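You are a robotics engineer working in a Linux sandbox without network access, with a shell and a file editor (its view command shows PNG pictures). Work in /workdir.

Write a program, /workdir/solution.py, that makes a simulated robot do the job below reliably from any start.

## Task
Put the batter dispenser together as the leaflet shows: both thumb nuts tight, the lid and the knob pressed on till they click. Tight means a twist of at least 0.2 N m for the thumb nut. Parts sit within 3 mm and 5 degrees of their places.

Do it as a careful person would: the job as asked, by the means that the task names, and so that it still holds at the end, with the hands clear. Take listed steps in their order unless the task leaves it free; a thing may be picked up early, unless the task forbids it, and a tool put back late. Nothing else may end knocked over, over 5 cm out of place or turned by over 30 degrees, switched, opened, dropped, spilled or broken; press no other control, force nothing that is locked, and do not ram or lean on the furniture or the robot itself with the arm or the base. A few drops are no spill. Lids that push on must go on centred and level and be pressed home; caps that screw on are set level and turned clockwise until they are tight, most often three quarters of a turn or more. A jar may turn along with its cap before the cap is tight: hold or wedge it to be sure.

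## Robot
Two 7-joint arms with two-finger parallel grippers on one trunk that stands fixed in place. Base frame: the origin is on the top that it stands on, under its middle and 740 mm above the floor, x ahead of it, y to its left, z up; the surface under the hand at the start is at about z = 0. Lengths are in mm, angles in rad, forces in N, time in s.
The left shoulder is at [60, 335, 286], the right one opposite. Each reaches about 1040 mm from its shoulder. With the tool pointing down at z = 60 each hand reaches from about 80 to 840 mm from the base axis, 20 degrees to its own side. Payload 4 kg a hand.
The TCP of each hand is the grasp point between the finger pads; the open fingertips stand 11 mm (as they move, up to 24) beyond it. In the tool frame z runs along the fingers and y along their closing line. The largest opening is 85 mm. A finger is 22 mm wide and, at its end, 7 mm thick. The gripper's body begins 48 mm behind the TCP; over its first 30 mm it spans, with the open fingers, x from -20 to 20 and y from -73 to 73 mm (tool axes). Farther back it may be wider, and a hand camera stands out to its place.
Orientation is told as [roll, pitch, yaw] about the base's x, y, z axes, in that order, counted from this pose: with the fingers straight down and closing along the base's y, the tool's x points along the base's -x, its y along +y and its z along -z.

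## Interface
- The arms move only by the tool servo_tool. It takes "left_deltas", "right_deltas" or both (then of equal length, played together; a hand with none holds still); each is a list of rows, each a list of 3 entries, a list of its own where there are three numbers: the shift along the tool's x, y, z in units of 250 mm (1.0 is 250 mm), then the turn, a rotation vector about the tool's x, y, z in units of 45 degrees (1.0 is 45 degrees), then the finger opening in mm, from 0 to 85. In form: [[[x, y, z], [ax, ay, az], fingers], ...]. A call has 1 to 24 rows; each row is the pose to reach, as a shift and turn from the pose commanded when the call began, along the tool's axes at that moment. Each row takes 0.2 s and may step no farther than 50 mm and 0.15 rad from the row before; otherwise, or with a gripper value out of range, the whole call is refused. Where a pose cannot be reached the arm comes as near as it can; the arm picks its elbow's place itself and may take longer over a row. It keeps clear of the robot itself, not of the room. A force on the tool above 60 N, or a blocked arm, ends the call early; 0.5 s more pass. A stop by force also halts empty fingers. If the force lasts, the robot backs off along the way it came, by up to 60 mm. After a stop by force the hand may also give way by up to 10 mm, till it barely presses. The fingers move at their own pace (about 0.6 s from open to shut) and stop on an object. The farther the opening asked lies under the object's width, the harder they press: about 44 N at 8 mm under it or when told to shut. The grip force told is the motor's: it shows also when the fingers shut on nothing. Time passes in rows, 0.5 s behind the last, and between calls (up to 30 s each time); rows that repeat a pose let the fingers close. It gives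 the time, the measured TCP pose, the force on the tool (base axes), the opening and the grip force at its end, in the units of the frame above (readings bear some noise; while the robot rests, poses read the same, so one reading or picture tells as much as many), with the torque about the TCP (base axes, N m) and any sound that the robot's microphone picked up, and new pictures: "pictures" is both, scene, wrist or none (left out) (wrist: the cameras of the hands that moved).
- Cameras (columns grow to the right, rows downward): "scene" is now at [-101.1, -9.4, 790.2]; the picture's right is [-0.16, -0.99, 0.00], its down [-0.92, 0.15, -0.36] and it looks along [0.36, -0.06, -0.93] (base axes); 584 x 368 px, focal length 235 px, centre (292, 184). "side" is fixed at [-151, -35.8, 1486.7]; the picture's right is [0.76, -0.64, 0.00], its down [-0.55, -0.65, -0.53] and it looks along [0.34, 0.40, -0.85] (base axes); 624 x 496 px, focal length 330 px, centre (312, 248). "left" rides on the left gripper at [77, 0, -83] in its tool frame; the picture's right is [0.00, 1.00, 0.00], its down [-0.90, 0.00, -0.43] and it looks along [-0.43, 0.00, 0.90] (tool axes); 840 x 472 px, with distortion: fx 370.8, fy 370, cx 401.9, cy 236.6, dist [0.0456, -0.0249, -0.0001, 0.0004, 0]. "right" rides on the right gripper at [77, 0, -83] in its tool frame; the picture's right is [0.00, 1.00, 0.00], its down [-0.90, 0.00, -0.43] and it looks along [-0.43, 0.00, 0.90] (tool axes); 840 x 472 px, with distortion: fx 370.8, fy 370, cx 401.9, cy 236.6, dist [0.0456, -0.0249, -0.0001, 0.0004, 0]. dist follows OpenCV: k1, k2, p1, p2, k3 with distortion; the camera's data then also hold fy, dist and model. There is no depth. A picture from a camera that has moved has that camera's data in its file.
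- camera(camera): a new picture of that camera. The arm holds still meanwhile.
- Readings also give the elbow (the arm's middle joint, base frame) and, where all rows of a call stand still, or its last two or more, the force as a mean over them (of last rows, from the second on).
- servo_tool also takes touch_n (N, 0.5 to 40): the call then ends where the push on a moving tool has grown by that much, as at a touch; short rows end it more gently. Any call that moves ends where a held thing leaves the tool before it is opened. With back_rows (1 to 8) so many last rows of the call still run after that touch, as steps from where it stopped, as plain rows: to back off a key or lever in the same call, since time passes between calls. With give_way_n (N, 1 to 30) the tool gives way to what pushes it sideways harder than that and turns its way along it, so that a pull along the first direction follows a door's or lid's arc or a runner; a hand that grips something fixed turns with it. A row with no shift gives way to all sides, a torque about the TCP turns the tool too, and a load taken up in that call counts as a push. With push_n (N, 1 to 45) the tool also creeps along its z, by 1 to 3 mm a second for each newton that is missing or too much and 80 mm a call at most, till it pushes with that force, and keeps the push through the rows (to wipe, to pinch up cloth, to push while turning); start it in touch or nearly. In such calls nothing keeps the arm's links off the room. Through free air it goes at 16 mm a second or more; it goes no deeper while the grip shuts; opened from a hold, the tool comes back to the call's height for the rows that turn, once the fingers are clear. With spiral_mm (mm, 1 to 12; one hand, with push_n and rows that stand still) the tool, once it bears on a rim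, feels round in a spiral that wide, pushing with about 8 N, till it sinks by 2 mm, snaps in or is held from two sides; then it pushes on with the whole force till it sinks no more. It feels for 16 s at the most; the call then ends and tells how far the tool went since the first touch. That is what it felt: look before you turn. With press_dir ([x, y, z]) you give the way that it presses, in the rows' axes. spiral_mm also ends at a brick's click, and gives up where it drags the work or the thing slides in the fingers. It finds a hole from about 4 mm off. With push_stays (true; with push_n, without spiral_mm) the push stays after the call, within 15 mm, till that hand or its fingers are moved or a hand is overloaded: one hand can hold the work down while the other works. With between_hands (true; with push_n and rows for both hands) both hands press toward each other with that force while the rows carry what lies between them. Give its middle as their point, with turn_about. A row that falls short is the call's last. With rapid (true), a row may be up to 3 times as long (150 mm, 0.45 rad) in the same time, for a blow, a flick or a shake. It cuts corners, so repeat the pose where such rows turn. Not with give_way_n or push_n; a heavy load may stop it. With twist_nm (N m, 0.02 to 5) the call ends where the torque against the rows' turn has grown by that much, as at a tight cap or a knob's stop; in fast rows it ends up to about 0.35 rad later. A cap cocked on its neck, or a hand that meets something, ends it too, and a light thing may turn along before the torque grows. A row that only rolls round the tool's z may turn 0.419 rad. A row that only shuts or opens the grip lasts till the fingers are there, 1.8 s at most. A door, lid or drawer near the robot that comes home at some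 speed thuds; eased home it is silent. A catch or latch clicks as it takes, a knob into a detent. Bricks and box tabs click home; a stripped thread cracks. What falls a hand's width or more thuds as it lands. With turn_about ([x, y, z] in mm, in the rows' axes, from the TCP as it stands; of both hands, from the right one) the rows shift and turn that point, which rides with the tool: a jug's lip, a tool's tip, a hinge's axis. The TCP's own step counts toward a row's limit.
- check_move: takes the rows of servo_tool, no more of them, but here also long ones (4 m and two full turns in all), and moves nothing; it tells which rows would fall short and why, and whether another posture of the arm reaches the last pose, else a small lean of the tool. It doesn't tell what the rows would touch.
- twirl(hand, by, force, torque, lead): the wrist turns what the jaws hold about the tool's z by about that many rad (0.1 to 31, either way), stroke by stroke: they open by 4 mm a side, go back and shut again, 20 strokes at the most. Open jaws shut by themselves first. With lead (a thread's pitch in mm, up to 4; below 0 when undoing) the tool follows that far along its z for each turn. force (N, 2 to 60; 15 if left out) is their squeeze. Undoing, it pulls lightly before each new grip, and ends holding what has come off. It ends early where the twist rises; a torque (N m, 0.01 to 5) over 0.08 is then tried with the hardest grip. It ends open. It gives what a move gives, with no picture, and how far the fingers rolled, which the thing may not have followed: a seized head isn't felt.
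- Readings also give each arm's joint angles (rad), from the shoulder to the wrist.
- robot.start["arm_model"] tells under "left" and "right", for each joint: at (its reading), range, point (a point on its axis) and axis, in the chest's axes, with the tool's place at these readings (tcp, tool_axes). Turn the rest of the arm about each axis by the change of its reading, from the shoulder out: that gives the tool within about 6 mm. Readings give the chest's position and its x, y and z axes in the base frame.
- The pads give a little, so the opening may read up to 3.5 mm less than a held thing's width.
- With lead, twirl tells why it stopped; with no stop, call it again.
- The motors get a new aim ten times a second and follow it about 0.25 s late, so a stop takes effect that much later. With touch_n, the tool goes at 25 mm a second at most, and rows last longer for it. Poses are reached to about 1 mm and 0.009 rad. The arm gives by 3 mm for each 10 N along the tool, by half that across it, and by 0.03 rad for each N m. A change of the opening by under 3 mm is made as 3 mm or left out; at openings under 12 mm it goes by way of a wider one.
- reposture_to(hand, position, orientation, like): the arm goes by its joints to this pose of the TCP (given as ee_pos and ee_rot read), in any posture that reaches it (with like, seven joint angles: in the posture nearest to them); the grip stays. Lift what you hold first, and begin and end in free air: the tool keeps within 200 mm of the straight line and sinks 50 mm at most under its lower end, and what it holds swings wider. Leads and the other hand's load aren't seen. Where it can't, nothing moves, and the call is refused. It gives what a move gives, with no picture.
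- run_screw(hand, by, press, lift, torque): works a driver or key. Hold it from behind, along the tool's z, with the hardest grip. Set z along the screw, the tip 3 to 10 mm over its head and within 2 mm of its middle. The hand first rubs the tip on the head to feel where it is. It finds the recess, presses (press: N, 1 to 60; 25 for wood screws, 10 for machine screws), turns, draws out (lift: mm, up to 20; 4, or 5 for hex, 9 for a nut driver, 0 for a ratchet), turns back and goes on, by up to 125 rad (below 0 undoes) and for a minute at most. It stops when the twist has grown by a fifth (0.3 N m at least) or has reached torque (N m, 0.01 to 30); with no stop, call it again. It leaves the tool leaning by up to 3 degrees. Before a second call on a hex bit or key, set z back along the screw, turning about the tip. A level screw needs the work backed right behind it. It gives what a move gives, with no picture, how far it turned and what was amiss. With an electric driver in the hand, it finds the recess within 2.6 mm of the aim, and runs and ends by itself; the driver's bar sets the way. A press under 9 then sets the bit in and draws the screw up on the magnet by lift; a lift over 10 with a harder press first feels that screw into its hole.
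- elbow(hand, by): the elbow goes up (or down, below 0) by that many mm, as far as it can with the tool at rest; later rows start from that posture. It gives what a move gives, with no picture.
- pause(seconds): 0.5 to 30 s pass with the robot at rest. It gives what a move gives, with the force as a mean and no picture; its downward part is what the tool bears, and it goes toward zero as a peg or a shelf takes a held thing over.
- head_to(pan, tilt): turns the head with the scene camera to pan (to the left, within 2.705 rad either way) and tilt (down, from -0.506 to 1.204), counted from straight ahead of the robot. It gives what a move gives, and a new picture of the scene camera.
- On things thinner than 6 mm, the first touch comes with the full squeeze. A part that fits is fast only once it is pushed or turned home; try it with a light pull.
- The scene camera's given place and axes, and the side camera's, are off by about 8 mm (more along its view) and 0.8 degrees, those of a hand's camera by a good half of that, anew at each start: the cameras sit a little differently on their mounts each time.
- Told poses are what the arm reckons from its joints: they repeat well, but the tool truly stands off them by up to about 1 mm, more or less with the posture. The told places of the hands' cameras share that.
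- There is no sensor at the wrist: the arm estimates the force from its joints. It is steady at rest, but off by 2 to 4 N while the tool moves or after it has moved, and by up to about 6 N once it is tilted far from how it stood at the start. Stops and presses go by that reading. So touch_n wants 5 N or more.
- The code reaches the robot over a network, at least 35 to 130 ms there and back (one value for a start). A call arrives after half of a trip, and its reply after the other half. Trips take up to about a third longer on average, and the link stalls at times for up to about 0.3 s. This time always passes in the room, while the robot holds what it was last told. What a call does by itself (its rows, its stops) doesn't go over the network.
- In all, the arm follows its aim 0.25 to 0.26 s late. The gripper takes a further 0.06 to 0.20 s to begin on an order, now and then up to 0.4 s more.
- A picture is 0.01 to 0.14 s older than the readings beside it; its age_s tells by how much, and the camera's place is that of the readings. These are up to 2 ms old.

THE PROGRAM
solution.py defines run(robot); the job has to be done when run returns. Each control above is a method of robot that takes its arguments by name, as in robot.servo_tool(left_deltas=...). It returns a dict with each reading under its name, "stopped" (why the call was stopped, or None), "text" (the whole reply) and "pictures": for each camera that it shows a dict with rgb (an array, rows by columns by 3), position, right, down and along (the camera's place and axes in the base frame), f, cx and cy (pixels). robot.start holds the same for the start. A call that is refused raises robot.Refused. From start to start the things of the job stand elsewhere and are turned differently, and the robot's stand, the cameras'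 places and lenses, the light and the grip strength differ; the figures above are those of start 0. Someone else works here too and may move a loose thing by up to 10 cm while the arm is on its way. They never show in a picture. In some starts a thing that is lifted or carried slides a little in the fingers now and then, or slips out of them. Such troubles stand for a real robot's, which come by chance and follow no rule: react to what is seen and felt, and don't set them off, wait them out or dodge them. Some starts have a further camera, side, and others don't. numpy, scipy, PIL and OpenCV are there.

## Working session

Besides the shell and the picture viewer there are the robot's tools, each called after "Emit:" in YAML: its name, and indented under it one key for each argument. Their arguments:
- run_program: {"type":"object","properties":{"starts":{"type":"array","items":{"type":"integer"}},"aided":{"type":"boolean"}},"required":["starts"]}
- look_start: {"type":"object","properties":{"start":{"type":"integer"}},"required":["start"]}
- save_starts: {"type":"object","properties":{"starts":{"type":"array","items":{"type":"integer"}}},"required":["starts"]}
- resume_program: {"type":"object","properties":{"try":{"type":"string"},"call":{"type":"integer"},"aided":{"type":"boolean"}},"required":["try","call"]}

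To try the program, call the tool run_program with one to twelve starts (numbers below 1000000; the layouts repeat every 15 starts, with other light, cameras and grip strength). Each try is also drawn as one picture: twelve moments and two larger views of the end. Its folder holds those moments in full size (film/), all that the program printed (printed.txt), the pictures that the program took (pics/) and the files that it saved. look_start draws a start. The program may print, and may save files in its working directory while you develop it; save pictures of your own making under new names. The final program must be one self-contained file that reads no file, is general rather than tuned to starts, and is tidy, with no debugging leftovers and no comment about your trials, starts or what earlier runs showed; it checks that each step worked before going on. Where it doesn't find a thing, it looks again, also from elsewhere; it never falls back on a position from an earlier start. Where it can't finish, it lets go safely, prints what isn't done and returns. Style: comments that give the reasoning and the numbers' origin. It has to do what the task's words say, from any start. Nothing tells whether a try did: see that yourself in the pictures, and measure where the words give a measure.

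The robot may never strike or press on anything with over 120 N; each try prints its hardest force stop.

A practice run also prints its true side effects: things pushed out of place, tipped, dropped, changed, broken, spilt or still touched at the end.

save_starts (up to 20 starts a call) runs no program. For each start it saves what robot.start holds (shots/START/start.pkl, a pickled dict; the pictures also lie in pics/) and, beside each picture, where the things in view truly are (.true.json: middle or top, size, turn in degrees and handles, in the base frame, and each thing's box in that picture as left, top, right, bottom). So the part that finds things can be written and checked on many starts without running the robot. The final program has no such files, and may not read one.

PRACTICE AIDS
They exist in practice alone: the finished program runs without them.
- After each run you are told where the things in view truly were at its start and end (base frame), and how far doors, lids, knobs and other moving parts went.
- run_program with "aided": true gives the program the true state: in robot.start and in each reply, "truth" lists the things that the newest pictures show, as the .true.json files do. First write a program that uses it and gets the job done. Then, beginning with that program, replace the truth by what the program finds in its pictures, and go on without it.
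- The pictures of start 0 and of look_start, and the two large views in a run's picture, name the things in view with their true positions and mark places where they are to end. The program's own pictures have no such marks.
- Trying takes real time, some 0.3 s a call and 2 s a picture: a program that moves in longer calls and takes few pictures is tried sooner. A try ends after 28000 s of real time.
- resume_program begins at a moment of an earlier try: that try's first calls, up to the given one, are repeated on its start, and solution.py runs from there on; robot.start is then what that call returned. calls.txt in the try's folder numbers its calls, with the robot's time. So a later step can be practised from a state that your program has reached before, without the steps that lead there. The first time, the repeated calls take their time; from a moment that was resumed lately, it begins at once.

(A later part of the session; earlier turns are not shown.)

```bash
cd /workdir && cat src/00_head.py src/10_solids.py src/15_shapes.py src/20_arm.py
```

```text
from copy import copy
from functools import lru_cache
from itertools import product
from typing import NamedTuple

import cv2
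import numpy as np
from scipy.spatial.transform import Rotation

UP = np.array([0.0, 0.0, 1.0])


# ---------------------------------------------------------------- poses

def wrap(angle, period=2 * np.pi):
    """The angle brought into half a period either side of zero."""
    return (angle + period / 2) % period - period / 2


def turn(rotvec):
    return Rotation.from_rotvec(rotvec).as_matrix()


def rotvec_of(matrix):
    return Rotation.from_matrix(matrix).as_rotvec()


def about_y(angle):
    c, s = np.cos(angle), np.sin(angle)
    return np.array([[c, 0, s], [0, 1, 0], [-s, 0, c]])


def about_z(angle):
    c, s = np.cos(angle), np.sin(angle)
    return np.array([[c, -s, 0], [s, c, 0], [0, 0, 1]])


def unit(vectors):
    return vectors / (np.linalg.norm(vectors, axis=-1, keepdims=True) + 1e-12)


def heading(vector):
    return float(np.arctan2(vector[1], vector[0]))


def level(angle):
    """The level unit vector with this heading."""
    return np.array([np.cos(angle), np.sin(angle), 0.0])


def apart(a, b):
    """The distance of two poses as seen from above."""
    return float(np.hypot(*(a.p - b.p)[:2]))


class Pose:
    """A place p and axes R (as columns) in some frame."""

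    def __init__(self, p=(0, 0, 0), R=np.eye(3)):
        self.p, self.R = np.array(p, float), np.array(R, float)

    def __mul__(self, other):
        return Pose(self.R @ other.p + self.p, self.R @ other.R)

    def inverse(self):
        return Pose(-self.R.T @ self.p, self.R.T)

    def outer(self, points):
        return np.asarray(points) @ self.R.T + self.p

    def inner(self, points):
        return (np.asarray(points) - self.p) @ self.R

    def shifted(self, shift):
        return Pose(self.p + shift, self.R)

    def raised(self, height):
        return self.shifted(UP * height)

    def turned(self, rotvec, about=None):
        about = self.p if about is None else about
        return Pose(turn(rotvec) @ (self.p - about) + about, turn(rotvec) @ self.R)

    @property
    def yaw(self):
        """Heading of the x axis, read off y so that it also holds for a tool that leans."""
        return heading(self.R[:, 1]) - np.pi / 2

    @property
    def tilt(self):
        return float(np.arccos(np.clip(self.R[2, 2], -1, 1)))


def at(x=0.0, y=0.0, z=0.0, yaw=0.0):
    return Pose((x, y, z), about_z(yaw))


def toward(start, end):
    """The pose at start whose z axis points at end."""
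    axis = unit(np.subtract(end, start))
    across = np.cross(UP, axis)
    return Pose(start, turn(unit(across) * np.arccos(axis[2])))


# ---------------------------------------------------------------- shapes

def box_distance(*excess):
    """Signed distance from a box, given how far a point lies beyond each pair of faces."""
    outside = np.sqrt(sum(np.maximum(e, 0) ** 2 for e in excess))
    return outside + np.minimum(np.maximum.reduce(excess), 0)


def grid_of(*axes):
    """All combinations of the values, one to a row."""
    return np.stack(np.meshgrid(*axes, indexing="ij"), -1).reshape(-1, len(axes))


def line_samples(a, b, spacing):
    """Points along a line, each with the line's direction."""
    count = max(1, int(np.linalg.norm(b - a) / spacing))
    shares = (np.arange(count)[:, None] + 0.5) / count
    return np.hstack([a + shares * (b - a), np.tile(unit(b - a), (count, 1))])


def circle_samples(radius, z, spacing):
    angle = np.linspace(0, 2 * np.pi, max(12, int(2 * np.pi * radius / spacing)), endpoint=False)
    c, s, zero = np.cos(angle), np.sin(angle), np.zeros_like(angle)
    return np.c_[radius * c, radius * s, z + zero, -s, c, zero]


class Round:
    """A cylinder or cone along z. radius and bore are one number or a (bottom, top) pair."""

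    def __init__(self, radius, z0, z1, bore=0.0, place=Pose()):
        self.radius, self.bore = np.broadcast_to(radius, 2), np.broadcast_to(bore, 2)
        self.z, self.place = (z0, z1), place

    def distance(self, points):
        x, y, z = np.moveaxis(points, -1, 0)
        rho = np.hypot(x, y)
        radial = rho - np.interp(z, self.z, self.radius)
        if self.bore.any():
            radial = np.maximum(radial, np.interp(z, self.z, self.bore) - rho)
        return box_distance(radial, np.maximum(self.z[0] - z, z - self.z[1]))

    def edges(self, eye, spacing):
        found = [circle_samples(r, z, spacing)
                 for radii in (self.radius, self.bore) for r, z in zip(radii, self.z) if r > 0]
        # The outline of the mantle lies where the line of sight grazes it.
        slope = (self.radius[1] - self.radius[0]) / (self.z[1] - self.z[0])
        graze = (self.radius[0] + slope * (eye[2] - self.z[0])) / (np.hypot(*eye[:2]) + 1e-6)
        for side in (-1, 1) if abs(graze) < 1 else ():
            out = level(heading(eye) + side * np.arccos(graze))
            ends = [out * r + UP * z for r, z in zip(self.radius, self.z)]
            found.append(line_samples(*ends, spacing))
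        return found

    def corners(self):
        return np.vstack([circle_samples(r, z, 8)[:, :3] for r, z in zip(self.radius, self.z)])

    def skin(self, spacing):
        heights = np.linspace(*self.z, int((self.z[1] - self.z[0]) / spacing) + 2)
        return np.vstack([circle_samples(np.interp(z, self.z, self.radius), z, spacing)[:, :3]
                          for z in heights])


class Box:
    """A box about the z axis; with a wall it is a frame, open above and below."""

    def __init__(self, length, width, z0, z1, wall=0.0, place=Pose()):
        self.half, self.middle = np.array([length, width, z1 - z0]) / 2, UP * (z0 + z1) / 2
        self.wall, self.place = wall, place

    def distance(self, points):
        x, y, z = np.moveaxis(np.abs(points - self.middle) - self.half, -1, 0)
        if self.wall:
            return np.maximum(box_distance(x, y, z), -np.maximum(x, y) - self.wall)
        return box_distance(x, y, z)

    def edges(self, eye, spacing):
        top, foot = np.split(self.corners(), 2)
        loops = [top, foot]
        if self.wall:
            loops.append(top - np.sign(top) * (self.wall, self.wall, 0))
        found = [line_samples(loop[i - 1], loop[i], spacing) for loop in loops for i in range(4)]
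        return found + [line_samples(a, b, spacing) for a, b in zip(foot, top)]

    def corners(self):
        signs = [(x, y, z) for z in (1, -1) for x, y in ((1, 1), (-1, 1), (-1, -1), (1, -1))]
        return self.middle + signs * self.half

    def skin(self, spacing):
        signs = grid_of(*[np.linspace(-1, 1, int(2 * half / spacing) + 2) for half in self.half])
        return self.middle + signs[np.abs(signs).max(1) == 1] * self.half


class Shape:
    """The solids that make up one thing, and holes (radius, place) of which the rim counts."""

    def __init__(self, *solids, holes=()):
        self.solids, self.holes = solids, holes
        self.corners = np.vstack([solid.place.outer(solid.corners()) for solid in solids])
        self.middle = (self.corners.min(0) + self.corners.max(0)) / 2
        self.radius = np.linalg.norm(self.corners - self.middle, axis=1).max()

    def distance(self, points):
        return np.minimum.reduce([s.distance(s.place.inner(points)) for s in self.solids])

    @lru_cache(maxsize=64)
    def skin(self, spacing):
        """Points all over the outside, at most spacing apart."""
        return np.vstack([solid.place.outer(solid.skin(spacing)) for solid in self.solids])

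    def edges(self, eye, spacing):
        """Points on the edges seen from eye, hidden or not, and the edges' directions."""
        found = [(s.place, np.vstack(s.edges(s.place.inner(eye), spacing))) for s in self.solids]
        found += [(place, circle_samples(radius, 0, spacing)) for radius, place in self.holes]
        return (np.vstack([place.outer(rows[:, :3]) for place, rows in found]),
                np.vstack([rows[:, 3:] @ place.R.T for place, rows in found]))


def joined(things):
    """The things as one shape, in the frame of the first."""
    solids = []
    for thing in things:
        for solid in map(copy, thing.shape.solids):
            solid.place = things[0].pose.inverse() * thing.pose * solid.place
            solids.append(solid)
    return Shape(*solids)


class Thing:
    """A shape at a pose."""

    def __init__(self, name, pose=None, shape=None):
        self.name, self.pose, self.shape = name, pose, shape or SHAPES[name]
        self.loose = not shape and name != "leaflet"  # small, and not yet built in

    @property
    def middle(self):
        return self.pose.outer(self.shape.middle)

    @property
    def top(self):
        return self.pose.outer(self.shape.corners)[:, 2].max()

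    def distance(self, points):
        return self.shape.distance(self.pose.inner(points))

    def placed(self, pose):
        """A like thing at another pose."""
        twin = copy(self)
        twin.pose = pose
        return twin

    @property
    def bottom(self):
        return self.pose.outer(self.shape.corners)[:, 2].min()

    def nudge(self, step):
        """Shift by the first three numbers and turn about the middle by the last three."""
        self.pose = self.pose.turned(step[3:], self.middle).shifted(step[:3])


# All sizes are in mm, measured by fitting edges in close pictures and by closing the fingers
# on the parts. Each shape stands as it sits in the dispenser, with z = 0 at its bottom.
STUD_X = 82.0
SHAPES = {
    "stand": Shape(
        Box(208.6, 128, 0, 15.7), Box(118, 65, 15.7, 18.5, wall=2),
        *[Round(radius, z0, z1, place=at(x)) for x in (-STUD_X, STUD_X)
          for radius, z0, z1 in ((8.8, 15.7, 78), (3.2, 78, 94.6))]),
    "tray": Shape(Box(109, 57, 0, 18, wall=2.1), Box(106, 54, 0.5, 4)),
    "grid": Shape(Box(100, 48, 0, 14),
                  *[Box(13.5, 18.5, 14, 28, place=at(x)) for x in (-43, 43)]),
    "bridge": Shape(Box(200, 54, 0, 8),
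                    holes=[(16, at(z=8)), (4.2, at(-STUD_X, z=8)), (4.2, at(STUD_X, z=8))]),
    "nut": Shape(Round(12.15, 5.5, 18, bore=4.2), Round(8.1, 0, 5.5, bore=4.2)),
    "nozzle": Shape(Round((6, 15), 0, 18), Round(15, 18, 26), Round(24, 26, 36),
                    Round(14, 36, 54), Round((14, 12.3), 54, 60), holes=[(9.4, at(z=60))]),
    "ring": Shape(Round(21, 0, 8, bore=14.4)),
    "hopper": Shape(Round(44.1, 50, 100, bore=39.3),
                    Round((21.1, 44.1), 24.4, 50, bore=(14.8, 35)),
                    Round(21.1, 0, 24.4, bore=14.8)),
    "strainer": Shape(Round(38.75, 0, 4), Round(9.6, 4, 28), holes=[(6.5, at(z=28))]),
    "rod": Shape(Round(3.5, 0, 140), Round((3.5, 2.2), 140, 144), Round(8, 78, 81.3)),
    "spring": Shape(Round(7.1, 0, 32, bore=5.8)),
    "lid": Shape(Round(38.7, 0, 7.2), Round(45.55, 7.2, 11), Round(15, 11, 33),
                 holes=[(3.95, at(z=33))]),
    "knob": Shape(Round(8.75, 0, 16), Round(13.85, 16, 25), Round((13.85, 11), 25, 28)),
    "block": Shape(Box(140, 60, 0, 30), holes=[(19, at(-35, z=30))]),
    "rest": Shape(Box(120, 14, 0, 14), *[Box(14, 72, 0, 14, place=at(x)) for x in (-50, 50)]),
    "leaflet": Shape(Box(420, 4, 0, 305, place=toward((0, -94, 0), (0, 58, 264))),
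                     Box(420, 193, 0, 3)),
}

# The robot's own parts that stand on the table: the head's mast and both arms' columns.
TRUNK = Shape(
    Round(50, 0, 85), Box(175, 70, 85, 120, place=at(-15)),
    Round(18, 0, 700, place=toward((0, 0, 100), (-110, 0, 790))),
    *[Round(50, 0, 335, place=at(60, y)) for y in (-330, 330)])


def finger_reach(gap):
    """How far the fingertips stand beyond the TCP: 11 mm open, 24 mm shut, on a 57 mm link."""
    return min(24.0, np.sqrt(57.05 ** 2 - (gap / 2 - 5) ** 2) - 32)


@lru_cache(maxsize=None)
def finger_shape(gap):
    """Both fingers with their links, in the tool's frame."""
    tip, solids = finger_reach(gap), []

    def link(side, width, thick, *ends):
        start, end = np.array([(0, side * y, z) for y, z in ends])
        return Box(width, thick, 0, np.linalg.norm(end - start), place=toward(start, end))

    for side in (-1, 1):
        pad, knuckle = gap / 2, (gap / 2 + 24, tip - 52)
        solids += [link(side, 22, 7, (pad + 3.5, tip - 37.5), (pad + 3.5, tip)),
                   link(side, 22, 14, (pad + 7, tip - 50), (pad + 7, tip - 19)),
                   link(side, 27, 15, (knuckle[0] + 4, tip - 56), (pad + 8, tip - 33)),
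                   link(side, 39, 12, (13, -77), (pad + 9, tip - 42)),
                   link(side, 27, 16, (56 + gap / 12, -66 - gap / 4), knuckle)]
    return Shape(*solids)


# The rest of the hand up to the wrist, in the tool's frame: palm, flange, camera and fittings.
HAND_BODY = Shape(
    Box(60, 90, -100, -62), Round(47, -340, -95), Box(55, 46, -120, -70, place=at(82)),
    Box(40, 46, -135, -85, place=at(-55)), Box(45, 95, -185, -140, place=at(62)))


# ---------------------------------------------------------------- one arm

class Trouble(Exception):
    """A step went otherwise than planned; the job looks afresh and tries it again."""


class Stuck(Exception):
    """The job can't go on."""


class Slipped(Trouble):
    """The part is no longer between the fingers."""


FINGERS_DOWN = np.diag([-1.0, 1.0, -1.0])

# Link lengths and the shoulder's place, from robot.start["arm_model"] at zero angles.
UPPER_ARM, FOREARM, HAND = 420.8, 314.3, 309.5
SHOULDER = np.array([60.0, 330.0, 285.8])
# Its joint ranges, less about 0.15 rad so that straight moves have room left.
JOINT_LOW = np.array([-2.9, -2.05, -2.9, 0.3, -2.9, -1.9, -2.85])
JOINT_HIGH = np.array([2.9, 2.05, 2.9, 2.4, 2.9, 1.9, 2.85])


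def tool_axes(yaw, lean=0.0):
    """Fingers down with the camera facing along yaw; lean swings them to the camera's side."""
    return about_z(yaw) @ about_y(lean) @ FINGERS_DOWN


class Arm:
    """One arm: its last readings, its kinematics and its moves."""

    def __init__(self, robot, side):
        self.robot, self.side = robot, side
        self.mirror = 1 if side == "left" else -1
        self.shoulder = SHOULDER * (1, self.mirror, 1)
        self.mount = np.zeros(6)  # how far the camera sits off its told place: shift and turn
        self.load = self.carry = None  # the thing that it holds, and its pose in the tool's frame
        self.clicked = False  # whether a click has been heard since this was last cleared
        self.read(robot.start)
        self.asked = min(85.0, self.gap)

    def read(self, reply):
        told = lambda name: np.array(reply[f"{self.side}_{name}"], float)
        axes = Rotation.from_euler("xyz", told("ee_rot")).as_matrix() @ FINGERS_DOWN
        self.tool = Pose(told("ee_pos"), axes)
        self.joints, self.force = told("joint angles"), told("contact_force")
        self.gap, self.squeeze = float(told("finger_gap")), float(told("grip_force"))
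        self.text, self.stopped = reply["text"], reply["stopped"]
        self.clicked |= any(f"heard: {sound}" in self.text for sound in ("snap", "click"))
        if self.load:
            self.load.pose = self.tool * self.carry
            # The softest part, the ring, still presses back with 3 N.
            if "left the tool" in self.text or self.gap < 1 or self.squeeze < 0.6:
                raise Slipped("it left the fingers")
        return reply

    def hold(self, thing):
        """Note that the thing, as it stands now, rides with the tool."""
        self.load, self.carry = thing, self.tool.inverse() * thing.pose

    def tool_for(self, pose):
        """The tool's pose that puts the load at this pose."""
        return pose * self.carry.inverse()

    def station(self, swing, radius, height, lean=0.0):
        """A tool pose round the shoulder, with swing counted toward the arm's own side."""
        way = swing * self.mirror
        return Pose(self.shoulder * (1, 1, 0) + level(way) * radius + UP * height,
                    tool_axes(way + np.pi, lean))

    def posture(self, tool):
        """Joint angles for this tool pose with the elbow straight up, or None if out of reach."""
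        wrist = tool.p - HAND * tool.R[:, 2] - self.shoulder
        cosine = (wrist @ wrist - UPPER_ARM ** 2 - FOREARM ** 2) / (2 * UPPER_ARM * FOREARM)
        if abs(cosine) > 1:
            return None
        elbow, swing = np.arccos(cosine), heading(wrist)
        lift = (np.arctan2(np.hypot(*wrist[:2]), wrist[2])
                - np.arctan2(FOREARM * np.sin(elbow), UPPER_ARM + FOREARM * cosine))
        rest = (about_z(swing) @ about_y(lift + elbow)).T @ tool.R @ about_z(np.pi)
        roll = wrap(heading(rest[:, 2]), np.pi)
        rest = about_z(-roll) @ rest
        bend, twist = np.arctan2(rest[0, 2], rest[2, 2]), np.arctan2(rest[1, 0], rest[1, 1])
        m = self.mirror
        joints = np.array([-m * swing, lift, 0, elbow, m * roll, bend, m * twist])
        return joints if ((joints > JOINT_LOW) & (joints < JOINT_HIGH)).all() else None

    def links(self, joints):
        """The elbow, the wrist and the tool's pose at these joint angles."""
        q, m = joints, self.mirror
        axes = about_z(-m * q[0]) @ about_y(q[1])
        elbow = self.shoulder + UPPER_ARM * axes[:, 2]
        axes = axes @ about_z(m * q[2]) @ about_y(q[3])
        wrist = elbow + FOREARM * axes[:, 2]
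        axes = axes @ about_z(m * q[4]) @ about_y(q[5]) @ about_z(m * q[6] + np.pi)
        return elbow, wrist, Pose(wrist + HAND * axes[:, 2], axes)

    def swing_to(self, joints):
        """Go by the joints, which keeps the elbow up and the wrist off its stops."""
        tool = self.links(joints)[2]
        angles = Rotation.from_matrix(tool.R @ FINGERS_DOWN).as_euler("xyz")
        try:
            self.read(self.robot.reposture_to(
                hand=self.side, position=tool.p.tolist(), orientation=angles.tolist(),
                like=joints.tolist()))
        except self.robot.Refused as refusal:
            raise Trouble(f"the {self.side} arm finds no way: {refusal}")
        if np.linalg.norm(self.tool.p - tool.p) > 10:
            raise Trouble(f"the {self.side} arm was stopped on its way")

    def play(self, poses, **options):
        """Run through the poses. Rows count from the measured pose, so errors don't add up."""
        back = self.tool.inverse()
        steps = [back * pose for pose in poses]
        rows = [[(step.p / 250).tolist(), (rotvec_of(step.R) / (np.pi / 4)).tolist(), self.asked]
                for step in steps]
        return self.read(self.robot.servo_tool(**{f"{self.side}_deltas": rows}, **options))

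    def line_to(self, tool, step=30.0, rest=0, **options):
        """Go straight, step mm a row, and rest for so many rows. Returns the last reply."""
        while True:
            shift, spin = tool.p - self.tool.p, rotvec_of(tool.R @ self.tool.R.T)
            count = int(max(np.linalg.norm(shift) / step, np.linalg.norm(spin) / 0.12)) + 1
            shares = np.minimum(np.arange(1, count + rest + 1) / count, 1)[:24]
            reply = self.play([self.tool.turned(spin * k).shifted(shift * k) for k in shares],
                              **options)
            if "out of reach" in self.text:
                raise Trouble(f"the {self.side} arm fell short")
            if self.stopped or count + rest <= 24:
                return reply

    def settle_at(self, tool, within=0.25, **options):
        """Go to the pose and take out the millimetre by which a move misses."""
        for _ in range(4):
            spin = rotvec_of(tool.R @ self.tool.R.T)
            if max(np.linalg.norm(self.tool.p - tool.p), 50 * np.linalg.norm(spin)) < within:
                return
            if self.line_to(tool, **options)["stopped"]:
                raise Trouble(f"the {self.side} arm met something")

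    def jaws(self, gap):
        if gap != self.asked:
            self.asked = float(gap)
            self.play([self.tool])

    def view_from(self, tool):
        """Go straight to the pose and take a picture. It is up to 0.14 s older than the readings,
        so the arm rests first."""
        reply = self.line_to(tool, rest=1, pictures="wrist")
        if self.stopped:
            raise Trouble(f"the {self.side} arm met something")
        return View(reply["pictures"][self.side], self)
```

```bash
cd /workdir && cat src/30_view.py src/35_fit.py src/40_find.py
```

```text
# ---------------------------------------------------------------- pictures

# The hand camera's place and its right, down and along axes in the tool's frame, as told.
CAMERA = Pose((77, 0, -83), np.array([[0, 1, 0], [-0.9031, 0, -0.4294], [-0.4294, 0, 0.9031]]).T)


def ramp(value, low, high):
    """0 at low, 1 at high, in either order."""
    return np.clip((value - low) / (high - low), 0, 1)


def colour_layers(rgb):
    """For each colour class, how well each pixel fits it (0 to 1).

    Colours count against the table's, which is the bluest large area in a picture. That takes
    out the camera's cast and exposure, and a shadow on the table still reads as table.
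    """
    red, green, blue = np.moveaxis(np.log(cv2.GaussianBlur(rgb, (0, 0), 0.9) + 6), -1, 0)
    cool, sky, light = green - red, blue - green, (red + green + blue) / 3
    blueness = (cool + sky)[(cool - sky < 0.25) & (light > 4.0)]
    mode = np.percentile(blueness, 97)
    for _ in range(5):
        mode = np.median(blueness[np.abs(blueness - mode) < 0.07])
    table = (np.abs(cool + sky - mode) < 0.05) & (cool - sky < 0.25) & (light > 4.0)
    cool, sky, light = (layer - np.median(layer[table]) for layer in (cool, sky, light))
    plain = ramp(cool, -0.45, -0.33) * ramp(cool, 0.25, 0.15) * ramp(sky, -0.4, -0.28)
    table = ramp(cool + sky, -0.17, -0.08) * ramp(cool, 0.25, 0.15) * ramp(light, -1.1, -0.8)
    return {
        "table": table,
        "teal": ramp(cool - sky, 0.15, 0.3) * ramp(cool, 0.05, 0.2),
        "red": ramp(cool - sky, -0.25, -0.5) * ramp(cool, -0.4, -0.6),
        "wood": ramp(sky, -0.25, -0.4) * ramp(cool - sky, -0.4, -0.25),
        "black": plain * (1 - table) * ramp(light, -0.15, -0.45),
        "white": plain * (1 - table) * ramp(light, -0.45, -0.1),
        "grey": plain * (1 - table),
    }


def in_sight(eye, points, things):
    """Which points these things don't hide from the eye."""
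    shown, rays, steps = np.ones(len(points), bool), unit(eye - points), np.linspace(1, 8, 60)
    for thing in things:
        miss = np.linalg.norm(np.cross(thing.middle - points, rays), axis=1)
        test = np.flatnonzero(shown & (miss < thing.shape.radius))
        if len(test):
            # Walk along each line of sight; longer steps need a wider berth, or thin walls
            # would be stepped over.
            walk = points[test, None] + rays[test, None] * np.cumsum(steps)[:, None]
            inside = thing.distance(walk) < np.maximum(steps / 2 - 1.5, -0.05)
            shown[test[inside.any(1)]] = False
    return shown


class View:
    """A picture, freed of lens distortion, with the pose of its camera."""

    def __init__(self, picture, arm=None):
        axes = np.array([picture["right"], picture["down"], picture["along"]]).T
        self.told = Pose(picture["position"], Rotation.from_matrix(axes).as_matrix())
        self.lens = np.array([[picture["f"], 0, picture["cx"]],
                              [0, picture.get("fy", picture["f"]), picture["cy"]], [0, 0, 1]])
        self.size = picture["rgb"].shape[1::-1]
        source = cv2.initUndistortRectifyMap(
            self.lens, np.array(picture.get("dist", np.zeros(5)), float), None, self.lens,
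            self.size, cv2.CV_32FC1)
        rgb = cv2.remap(picture["rgb"], *source, cv2.INTER_CUBIC,
                        borderMode=cv2.BORDER_REPLICATE).astype(np.float32)
        self.layers = colour_layers(rgb)
        # The root evens out the grain between dark and bright areas.
        self.tone = cv2.GaussianBlur(np.sqrt(rgb + 8), (0, 0), 0.7)
        self.grain = np.median(np.linalg.norm(np.diff(self.tone, axis=1), axis=2))
        free = cv2.remap(np.ones(self.size[::-1], np.uint8), *source, cv2.INTER_NEAREST)
        self.arm, self.mount = arm, arm.mount if arm else np.zeros(6)
        if arm:
            # The told place of a hand camera is steadiest when taken from the TCP's reading.
            self.tool = Pose(arm.tool.p, self.told.R @ CAMERA.R.T)
            self.told = self.tool * CAMERA
            self.blank_shape(free, finger_shape(round(arm.gap)), self.tool)
        # Till the mount is known, the fingers may show 20 pixels from where they are expected.
        margin = 4 if self.mount.any() or not arm else 20
        self.free = cv2.erode(free, None, iterations=margin).astype(np.float32)
        self.free[:4] = self.free[-4:] = self.free[:, :4] = self.free[:, -4:] = 0
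        self.unhidden = self.free.copy()
        self.blank_shape(self.unhidden, TRUNK, Pose())
        self.riders = [copy(arm.load)] if arm and arm.load else []
        for rider in self.riders:
            self.blank_shape(self.unhidden, rider.shape, rider.pose)

    def blank(self, mask, corners):
        """Clear the mask where the hull of these corners stands in the picture."""
        # Lines between the corners stand in for those that lie behind the camera.
        points = np.vstack([np.linspace(corners, np.roll(corners, by, 0), 12).reshape(-1, 3)
                            for by in (1, len(corners) // 2)])
        pixels = self.project(points[self.camera.inner(points)[:, 2] > 10])
        if len(pixels) > 2:
            cv2.fillConvexPoly(mask, cv2.convexHull(pixels.astype(np.int32)), 0)

    def blank_shape(self, mask, shape, pose):
        for solid in shape.solids:
            self.blank(mask, (pose * solid.place).outer(solid.corners()))

    @property
    def camera(self):
        return self.told * Pose(self.mount[:3], turn(self.mount[3:]))

    def project(self, points):
        seen = self.camera.inner(points) @ self.lens.T
        return seen[..., :2] / np.maximum(seen[..., 2:], 1.0)

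    def sample(self, image, pixels):
        """The image's values at the pixels, zero outside it."""
        if not pixels.size:
            return np.zeros(pixels.shape[:-1] + image.shape[2:])
        rows = pixels.reshape(len(pixels), -1, 2).astype(np.float32)
        values = cv2.remap(image, rows, None, cv2.INTER_LINEAR)
        return values.reshape(pixels.shape[:-1] + image.shape[2:])

    def shows(self, points, things):
        """Which points the picture takes in, unhidden by these things."""
        shown = self.sample(self.free, self.project(points)) > 0.5
        shown[shown] = in_sight(self.camera.p, points[shown], things)
        return shown


# ---------------------------------------------------------------- fitting shapes to pictures

class Edges:
    """The edge points of a thing that one view shows, and where the picture has them."""

    def __init__(self, view, thing, others):
        eye = thing.pose.inner(view.camera.p)
        self.pixel = np.linalg.norm(eye - thing.shape.middle) / view.lens[0, 0]
        points, ways = thing.shape.edges(eye, max(4 * self.pixel, thing.shape.radius / 40))
        shown = in_sight(view.camera.p, thing.pose.outer(points), [thing])
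        whole = shown.sum()
        others = others + [rider for rider in view.riders if rider.name != thing.name]
        shown[shown] = view.shows(thing.pose.outer(points[shown]), others)
        self.view, self.thing, self.points, self.ways = view, thing, points[shown], ways[shown]
        self.share = shown.sum() / max(whole, 1) if shown.sum() >= 8 else 0.0

    def lay_out(self):
        """Project the points, and note by how many pixels each moves across its edge per mm
        and per rad of the thing, and of the camera on its mount."""
        view, pose, camera = self.view, self.thing.pose, self.view.camera
        points = pose.outer(self.points)
        self.pixels = view.project(points)
        self.along = unit(view.project(points + 0.1 * self.ways @ pose.R.T) - self.pixels)
        self.normal = self.along[:, ::-1] * (-1, 1)
        shift = np.stack([((view.project(points + 0.1 * axis) - self.pixels) * self.normal).sum(1)
                          for axis in np.eye(3)], 1) / 0.1
        self.by_thing = np.c_[shift, np.cross(points - self.thing.middle, shift)]
        self.by_mount = -np.c_[shift @ camera.R, np.cross(points - camera.p, shift) @ camera.R]

    def slopes(self, reach):
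        """The picture's slope across each edge, in half pixels from -reach to reach."""
        offsets = np.arange(-2 * reach - 1, 2 * reach + 2) / 2
        line = self.pixels[:, None] + self.normal[:, None] * offsets[:, None]
        tone = sum(self.view.sample(self.view.tone, line + k * self.along[:, None])
                   for k in (-1.5, 0, 1.5)) / 3
        free = self.view.sample(self.view.free, line[:, 1:-1])
        return np.linalg.norm(tone[:, 2:] - tone[:, :-2], axis=2) * free

    def peaks(self, reach):
        """For each point, how far off its edge lies (pixels), and how much that counts."""
        self.lay_out()
        slopes = self.slopes(reach + 1)
        left, here, right = slopes[:, :-2], slopes[:, 1:-1], slopes[:, 2:]
        offsets = np.arange(-2 * reach - 1, 2 * reach + 2) / 2
        merit = here * (here >= right) * (here > left) * np.exp(-0.5 * (offsets / reach) ** 2)
        best = np.arange(len(merit)), merit.argmax(1)
        left, here, right = left[best], here[best], right[best]
        miss = offsets[best[1]] + 0.25 * (left - right) / np.minimum(left - 2 * here + right, -1e-6)
        miss = np.where(merit[best] > 0, miss, reach)
        sharp = ramp(here - 1.5 * self.view.grain, 0, 0.5) * (merit[best] > 0)
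        return miss, sharp / (1 + (1.5 * miss / reach) ** 2) ** 2

    def support(self):
        """The share of the points that lie on an edge of the picture."""
        return float(self.peaks(2)[1].mean())


# Steps spread evenly over six dimensions, for the rough search of a fit.
TRIALS = np.vstack([np.zeros(6), np.random.default_rng(0).uniform(-1, 1, (1200, 6))])

# The errors of neighbouring edge points go together, so a whole view counts only as much as
# 25 points that are each good to half a pixel.
VIEW_WEIGHT = 25 / 0.5 ** 2


def fit(thing, views, others, spread, frame=None):
    """Move the thing onto its edges in the views; return the support that it finds (0 to 1).

    spread tells how far it may be off: three shifts (mm) along the axes of frame and three turns
    (rad) about them. Without a frame these are the base's axes through the thing's middle.
    """
    frame = frame or Pose(thing.middle)
    lever = np.cross(frame.R.T, thing.middle - frame.p).T
    basis = np.block([[frame.R, lever], [np.zeros((3, 3)), frame.R]]) * spread
    moved = np.zeros(6)

    def sightings():
        return [e for e in (Edges(view, thing, others) for view in views) if e.share > 0.1]

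    edges = sightings()
    for scale in (1.0, 0.5, 0.2) if edges else ():
        merit = 0
        for e in edges:
            e.lay_out()
            moves = (scale * TRIALS) @ (e.by_thing @ basis).T
            reach = int(min(np.abs(moves).max(), 60)) + 2
            sharp = np.sqrt(ramp(e.slopes(reach) - e.view.grain, 0, 2)).astype(np.float32)
            sharp = cv2.GaussianBlur(sharp, (0, 1), 0.5 + reach / 6)
            columns = np.rint(2 * (moves + reach)).astype(int).clip(0, 4 * reach)
            merit = merit + e.share * sharp[np.arange(len(sharp)), columns].mean(1)
        step = scale * TRIALS[np.argmax(merit * (1 - 0.02 * scale * (TRIALS ** 2).sum(1)))]
        thing.nudge(basis @ step)
        moved += step
    edges = sightings()
    for reach in (3, 2, 2, 2) if edges else ():
        normal, pull = np.eye(6), -moved
        for e in edges:
            miss, weight = e.peaks(reach)
            rows, weight = e.by_thing @ basis, weight * VIEW_WEIGHT * e.share / len(weight)
            normal, pull = normal + rows.T * weight @ rows, pull + rows.T @ (weight * miss)
        step = np.linalg.solve(normal, pull)
        thing.nudge(basis @ step)
        moved += step
    if not edges:
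        return 0.0
    return float(np.average([e.support() for e in edges], weights=[e.share for e in edges]))


def fit_either(thing, views, others, likely, possible, frame=None):
    """Fit within the likely spread, or within the possible one where that gives a clearly other
    pose with clearly more support: more freedom always finds a little more."""
    twin = copy(thing)
    support = fit(thing, views, others, likely, frame)
    rival = fit(twin, views, others, possible, frame)
    corners = thing.shape.corners
    change = np.linalg.norm(twin.pose.outer(corners) - thing.pose.outer(corners), axis=1).max()
    if rival > support + 0.08 and (change > 2 or support < 0.4):
        thing.pose, support = twin.pose, rival
    return support


def calibrate(arms, things, views, others, reaches):
    """Adjust the cameras' mounts and the things' places on the table until all views agree."""
    size = 6 * len(arms) + 3 * len(things)
    # The mounts are told to within about 5 mm and half a degree.
    prior = np.r_[np.tile([5.0] * 3 + [0.01] * 3, len(arms)), np.tile([10, 10, 0.1], len(things))]
    for count, reach in enumerate(reaches):
        if count % 3 == 0:
            edges = [Edges(view, thing, [t for t in others if t is not thing])
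                     for view in views if view.arm in arms for thing in things]
        normal, pull = np.diag(prior ** -2.0), np.zeros(size)
        pull[:6 * len(arms)] = -np.concatenate([arm.mount for arm in arms])
        pull /= prior ** 2
        for e in (e for e in edges if e.share > 0.4):
            miss, weight = e.peaks(reach)
            rows, weight = np.zeros((len(miss), size)), weight * VIEW_WEIGHT * e.share / len(miss)
            first = 6 * arms.index(e.view.arm)
            rows[:, first:first + 6] = e.by_mount
            first = 6 * len(arms) + 3 * things.index(e.thing)
            rows[:, first:first + 3] = e.by_thing[:, [0, 1, 5]]
            normal, pull = normal + rows.T * weight @ rows, pull + rows.T @ (weight * miss)
        step = np.linalg.solve(normal, pull)
        for arm, change in zip(arms, step[:6 * len(arms)].reshape(-1, 6)):
            arm.mount += change
        for thing, (x, y, yaw) in zip(things, step[6 * len(arms):].reshape(-1, 3)):
            thing.nudge(np.array([x, y, 0, 0, 0, yaw]))


# ---------------------------------------------------------------- finding things on the table

COLOURS = {
    "stand": "grey", "tray": "black", "grid": "white", "bridge": "grey", "nut": "black",
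    "nozzle": "teal", "ring": "red", "hopper": "grey", "strainer": "white", "rod": "grey",
    "spring": "grey", "lid": "teal", "knob": "black", "block": "wood", "leaflet": "grey"}
OBLONG = ("stand", "tray", "grid", "bridge", "block", "rest", "leaflet")


def is_round(name, pose):
    """Whether turning the thing about the vertical leaves it looking the same."""
    return name not in OBLONG and abs(pose.R[2, 2]) > 0.98


def rests_of(name):
    """The ways in which the part can lie on a level top: on any side of its outline, seen
    along x, over which its middle of mass stands."""
    shape, rests = SHAPES[name], []
    mass = shape.skin(3).mean(0)[1:]
    outline = cv2.convexHull(shape.corners[:, 1:].astype(np.float32))[:, 0].astype(float)
    for start, end in zip(outline, np.roll(outline, -1, 0)):
        length, way = np.linalg.norm(end - start), unit(end - start)
        if way[1] > -0.01 and length > 6 and -3 < (mass - start) @ way < length + 3:
            pose = Pose(R=turn((-heading(way), 0, 0)))
            rests.append(pose.raised(-pose.outer(shape.corners)[:, 2].min()))
    return sorted(rests, key=lambda rest: rest.tilt)[:1 if name == "ring" else None]


def disc(centre, radius):
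    """A round area, as a polygon."""
    return centre[:2] + circle_samples(radius, 0, radius / 3)[:, :2]


def inside(area, points):
    """How far each point lies inside the polygon."""
    outline = area.astype(np.float32)
    return np.array([cv2.pointPolygonTest(outline, (float(p[0]), float(p[1])), True)
                     for p in points])


class Chart:
    """A grid of square cells over an area, onto which pictures are thrown."""

    def __init__(self, area, border, cell):
        self.corner, self.cell = area.min(0) - border, cell
        self.size = tuple(((area.max(0) + border - self.corner) / cell).astype(int).tolist())

    def mask(self, area):
        outline = ((area - self.corner) / self.cell).astype(np.int32)
        return cv2.fillConvexPoly(np.zeros(self.size[::-1], np.float32), outline, 1)

    def colour(self, views, masks, colour, height):
        """The colour at this height, as the mean of the views that show each cell."""
        total, count = np.zeros((2, *self.size[::-1]), np.float32)
        for view, mask in zip(views, masks):
            camera = view.camera
            plane = np.c_[(self.cell, 0, 0), (0, self.cell, 0),
                          np.r_[self.corner, height] - camera.p]
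            seen, value = (cv2.warpPerspective(image, view.lens @ camera.R.T @ plane, self.size,
                                               flags=cv2.INTER_LINEAR | cv2.WARP_INVERSE_MAP)
                           for image in (mask, view.layers[colour]))
            total, count = total + seen * value, count + seen
        return total / np.maximum(count, 0.5)


def table_outline(view):
    """The table top as a polygon: the rectangle round the large patches of its colour."""
    chart = Chart(disc(np.array([300.0, 0]), 1100), 0, 10)
    top = (chart.colour([view], [view.unhidden], "table", 0) > 0.5).astype(np.uint8)
    _, labels, stats, _ = cv2.connectedComponentsWithStats(cv2.erode(top, None))
    sizes = stats[1:, cv2.CC_STAT_AREA]
    if not len(sizes):
        raise Trouble("the table isn't in view")
    cells = np.argwhere(np.isin(labels, 1 + np.flatnonzero(sizes > 0.05 * sizes.max())))
    return chart.corner + chart.cell * cv2.boxPoints(cv2.minAreaRect(cells[:, ::-1].astype(np.int32)))


def open_ground(view, table, things):
    """The mask of what the view shows of the table, apart from the things already known."""
    mask = np.ones_like(view.unhidden)
    view.blank(mask, np.vstack([np.c_[table, np.full(len(table), z)] for z in (0, 30)]))
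    mask = view.unhidden * (1 - mask)
    for thing in things:
        view.blank_shape(mask, thing.shape, thing.pose)
    return cv2.erode(mask, None, iterations=2)


def candidates(thing, rest, views, masks, area, count):
    """Where in area the thing, lying as rest says, best covers its own colour.

    Each comes with its merit: the colour's mean inside the outline less that just outside.
    """
    name, shape = thing.name, thing.shape
    chart = Chart(area, shape.radius, max(2.0, shape.radius / 30))
    # From above, the outline is that of the widest section.
    rest = rest.shifted(-rest.outer(shape.middle) * (1, 1, 0))
    corners = rest.outer(shape.corners)
    wide = np.hypot(*corners[:, :2].T)
    colour = chart.colour(views, masks, COLOURS[name], corners[wide > 0.97 * wide.max(), 2].max())
    half = int(wide.max() / chart.cell) + 7
    yaws = [0.0] if is_round(name, rest) else np.linspace(0, np.pi, 30, endpoint=False)
    merits = []
    for yaw in yaws:
        body = np.zeros((2 * half + 1,) * 2, np.float32)
        for solid in shape.solids:
            outline = (at(yaw=yaw) * rest * solid.place).outer(solid.corners())[:, :2]
            outline = np.rint(outline / chart.cell + half).astype(np.int32)
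            cv2.fillConvexPoly(body, cv2.convexHull(outline), 1)
        halo = cv2.dilate(body, None, iterations=5) - cv2.dilate(body, None)
        merits.append(cv2.filter2D(colour, -1, body / body.sum() - halo / halo.sum()))
    best, found = np.max(merits, 0) * chart.mask(area), []
    while len(found) < count and best.max() > 0.1:
        row, column = np.unravel_index(best.argmax(), best.shape)
        yaw = yaws[np.argmax([merit[row, column] for merit in merits])]
        x, y = chart.corner + chart.cell * np.array([column, row])
        # An outline doesn't tell a thing's two ends apart, unless they are alike.
        ends = (0, np.pi) if name in ("block", "leaflet") or rest.tilt > 0.2 else (0,)
        found += [(float(best.max()), at(x, y, 0, yaw + end) * rest) for end in ends]
        cv2.circle(best, (int(column), int(row)), int(max(15, wide.max() / 2) / chart.cell), 0, -1)
    return found


def judge(thing, views, others, reach):
    """Fit the thing in the views that show it best, each by itself; return the mean support."""
    sightings = sorted((Edges(view, thing, others) for view in views),
                       key=lambda e: -e.share ** 2 / e.pixel)
    spin = 0 if is_round(thing.name, thing.pose) else 0.1
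    twins, supports = [], []
    for e in sightings[:3]:
        if e.share > 0.3:
            twins.append(copy(thing))
            supports.append(fit(twins[-1], [e.view], others, (reach, reach, 0, 0, 0, spin)))
    if not twins:
        return 0.0
    spin = np.mean([rotvec_of(twin.pose.R @ thing.pose.R.T) for twin in twins], 0)
    thing.nudge(np.r_[np.mean([twin.middle for twin in twins], 0) - thing.middle, spin])
    return float(np.mean(supports))


def overlap(thing, others):
    """How deep the thing would stand in any of the others."""
    points = thing.pose.outer(thing.shape.skin(6))
    return max([0.0] + [-other.distance(points).min() for other in others
                        if np.linalg.norm(other.middle - thing.middle)
                        < other.shape.radius + thing.shape.radius])


def find(sought, rests, views, table, area, others, floor=None):
    """The likeliest pose of the sought thing in area, and how sure that is (0 to 1).

    floor is the one of the others on which it is looked for, if not on the table.
    """
    masks = [open_ground(view, table, [t for t in others if t is not floor]) for view in views]
    best = (0.0, None)
    for rest in rests:
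        for merit, pose in candidates(sought, rest, views, masks, area, 6):
            thing = sought.placed(pose)
            support = judge(thing, views, others, max(8, thing.shape.radius / 9))
            score = support * ramp(merit, 0, 0.3)
            if score > best[0] and overlap(thing, others) < 6:
                best = (score, thing.pose)
    return best
```

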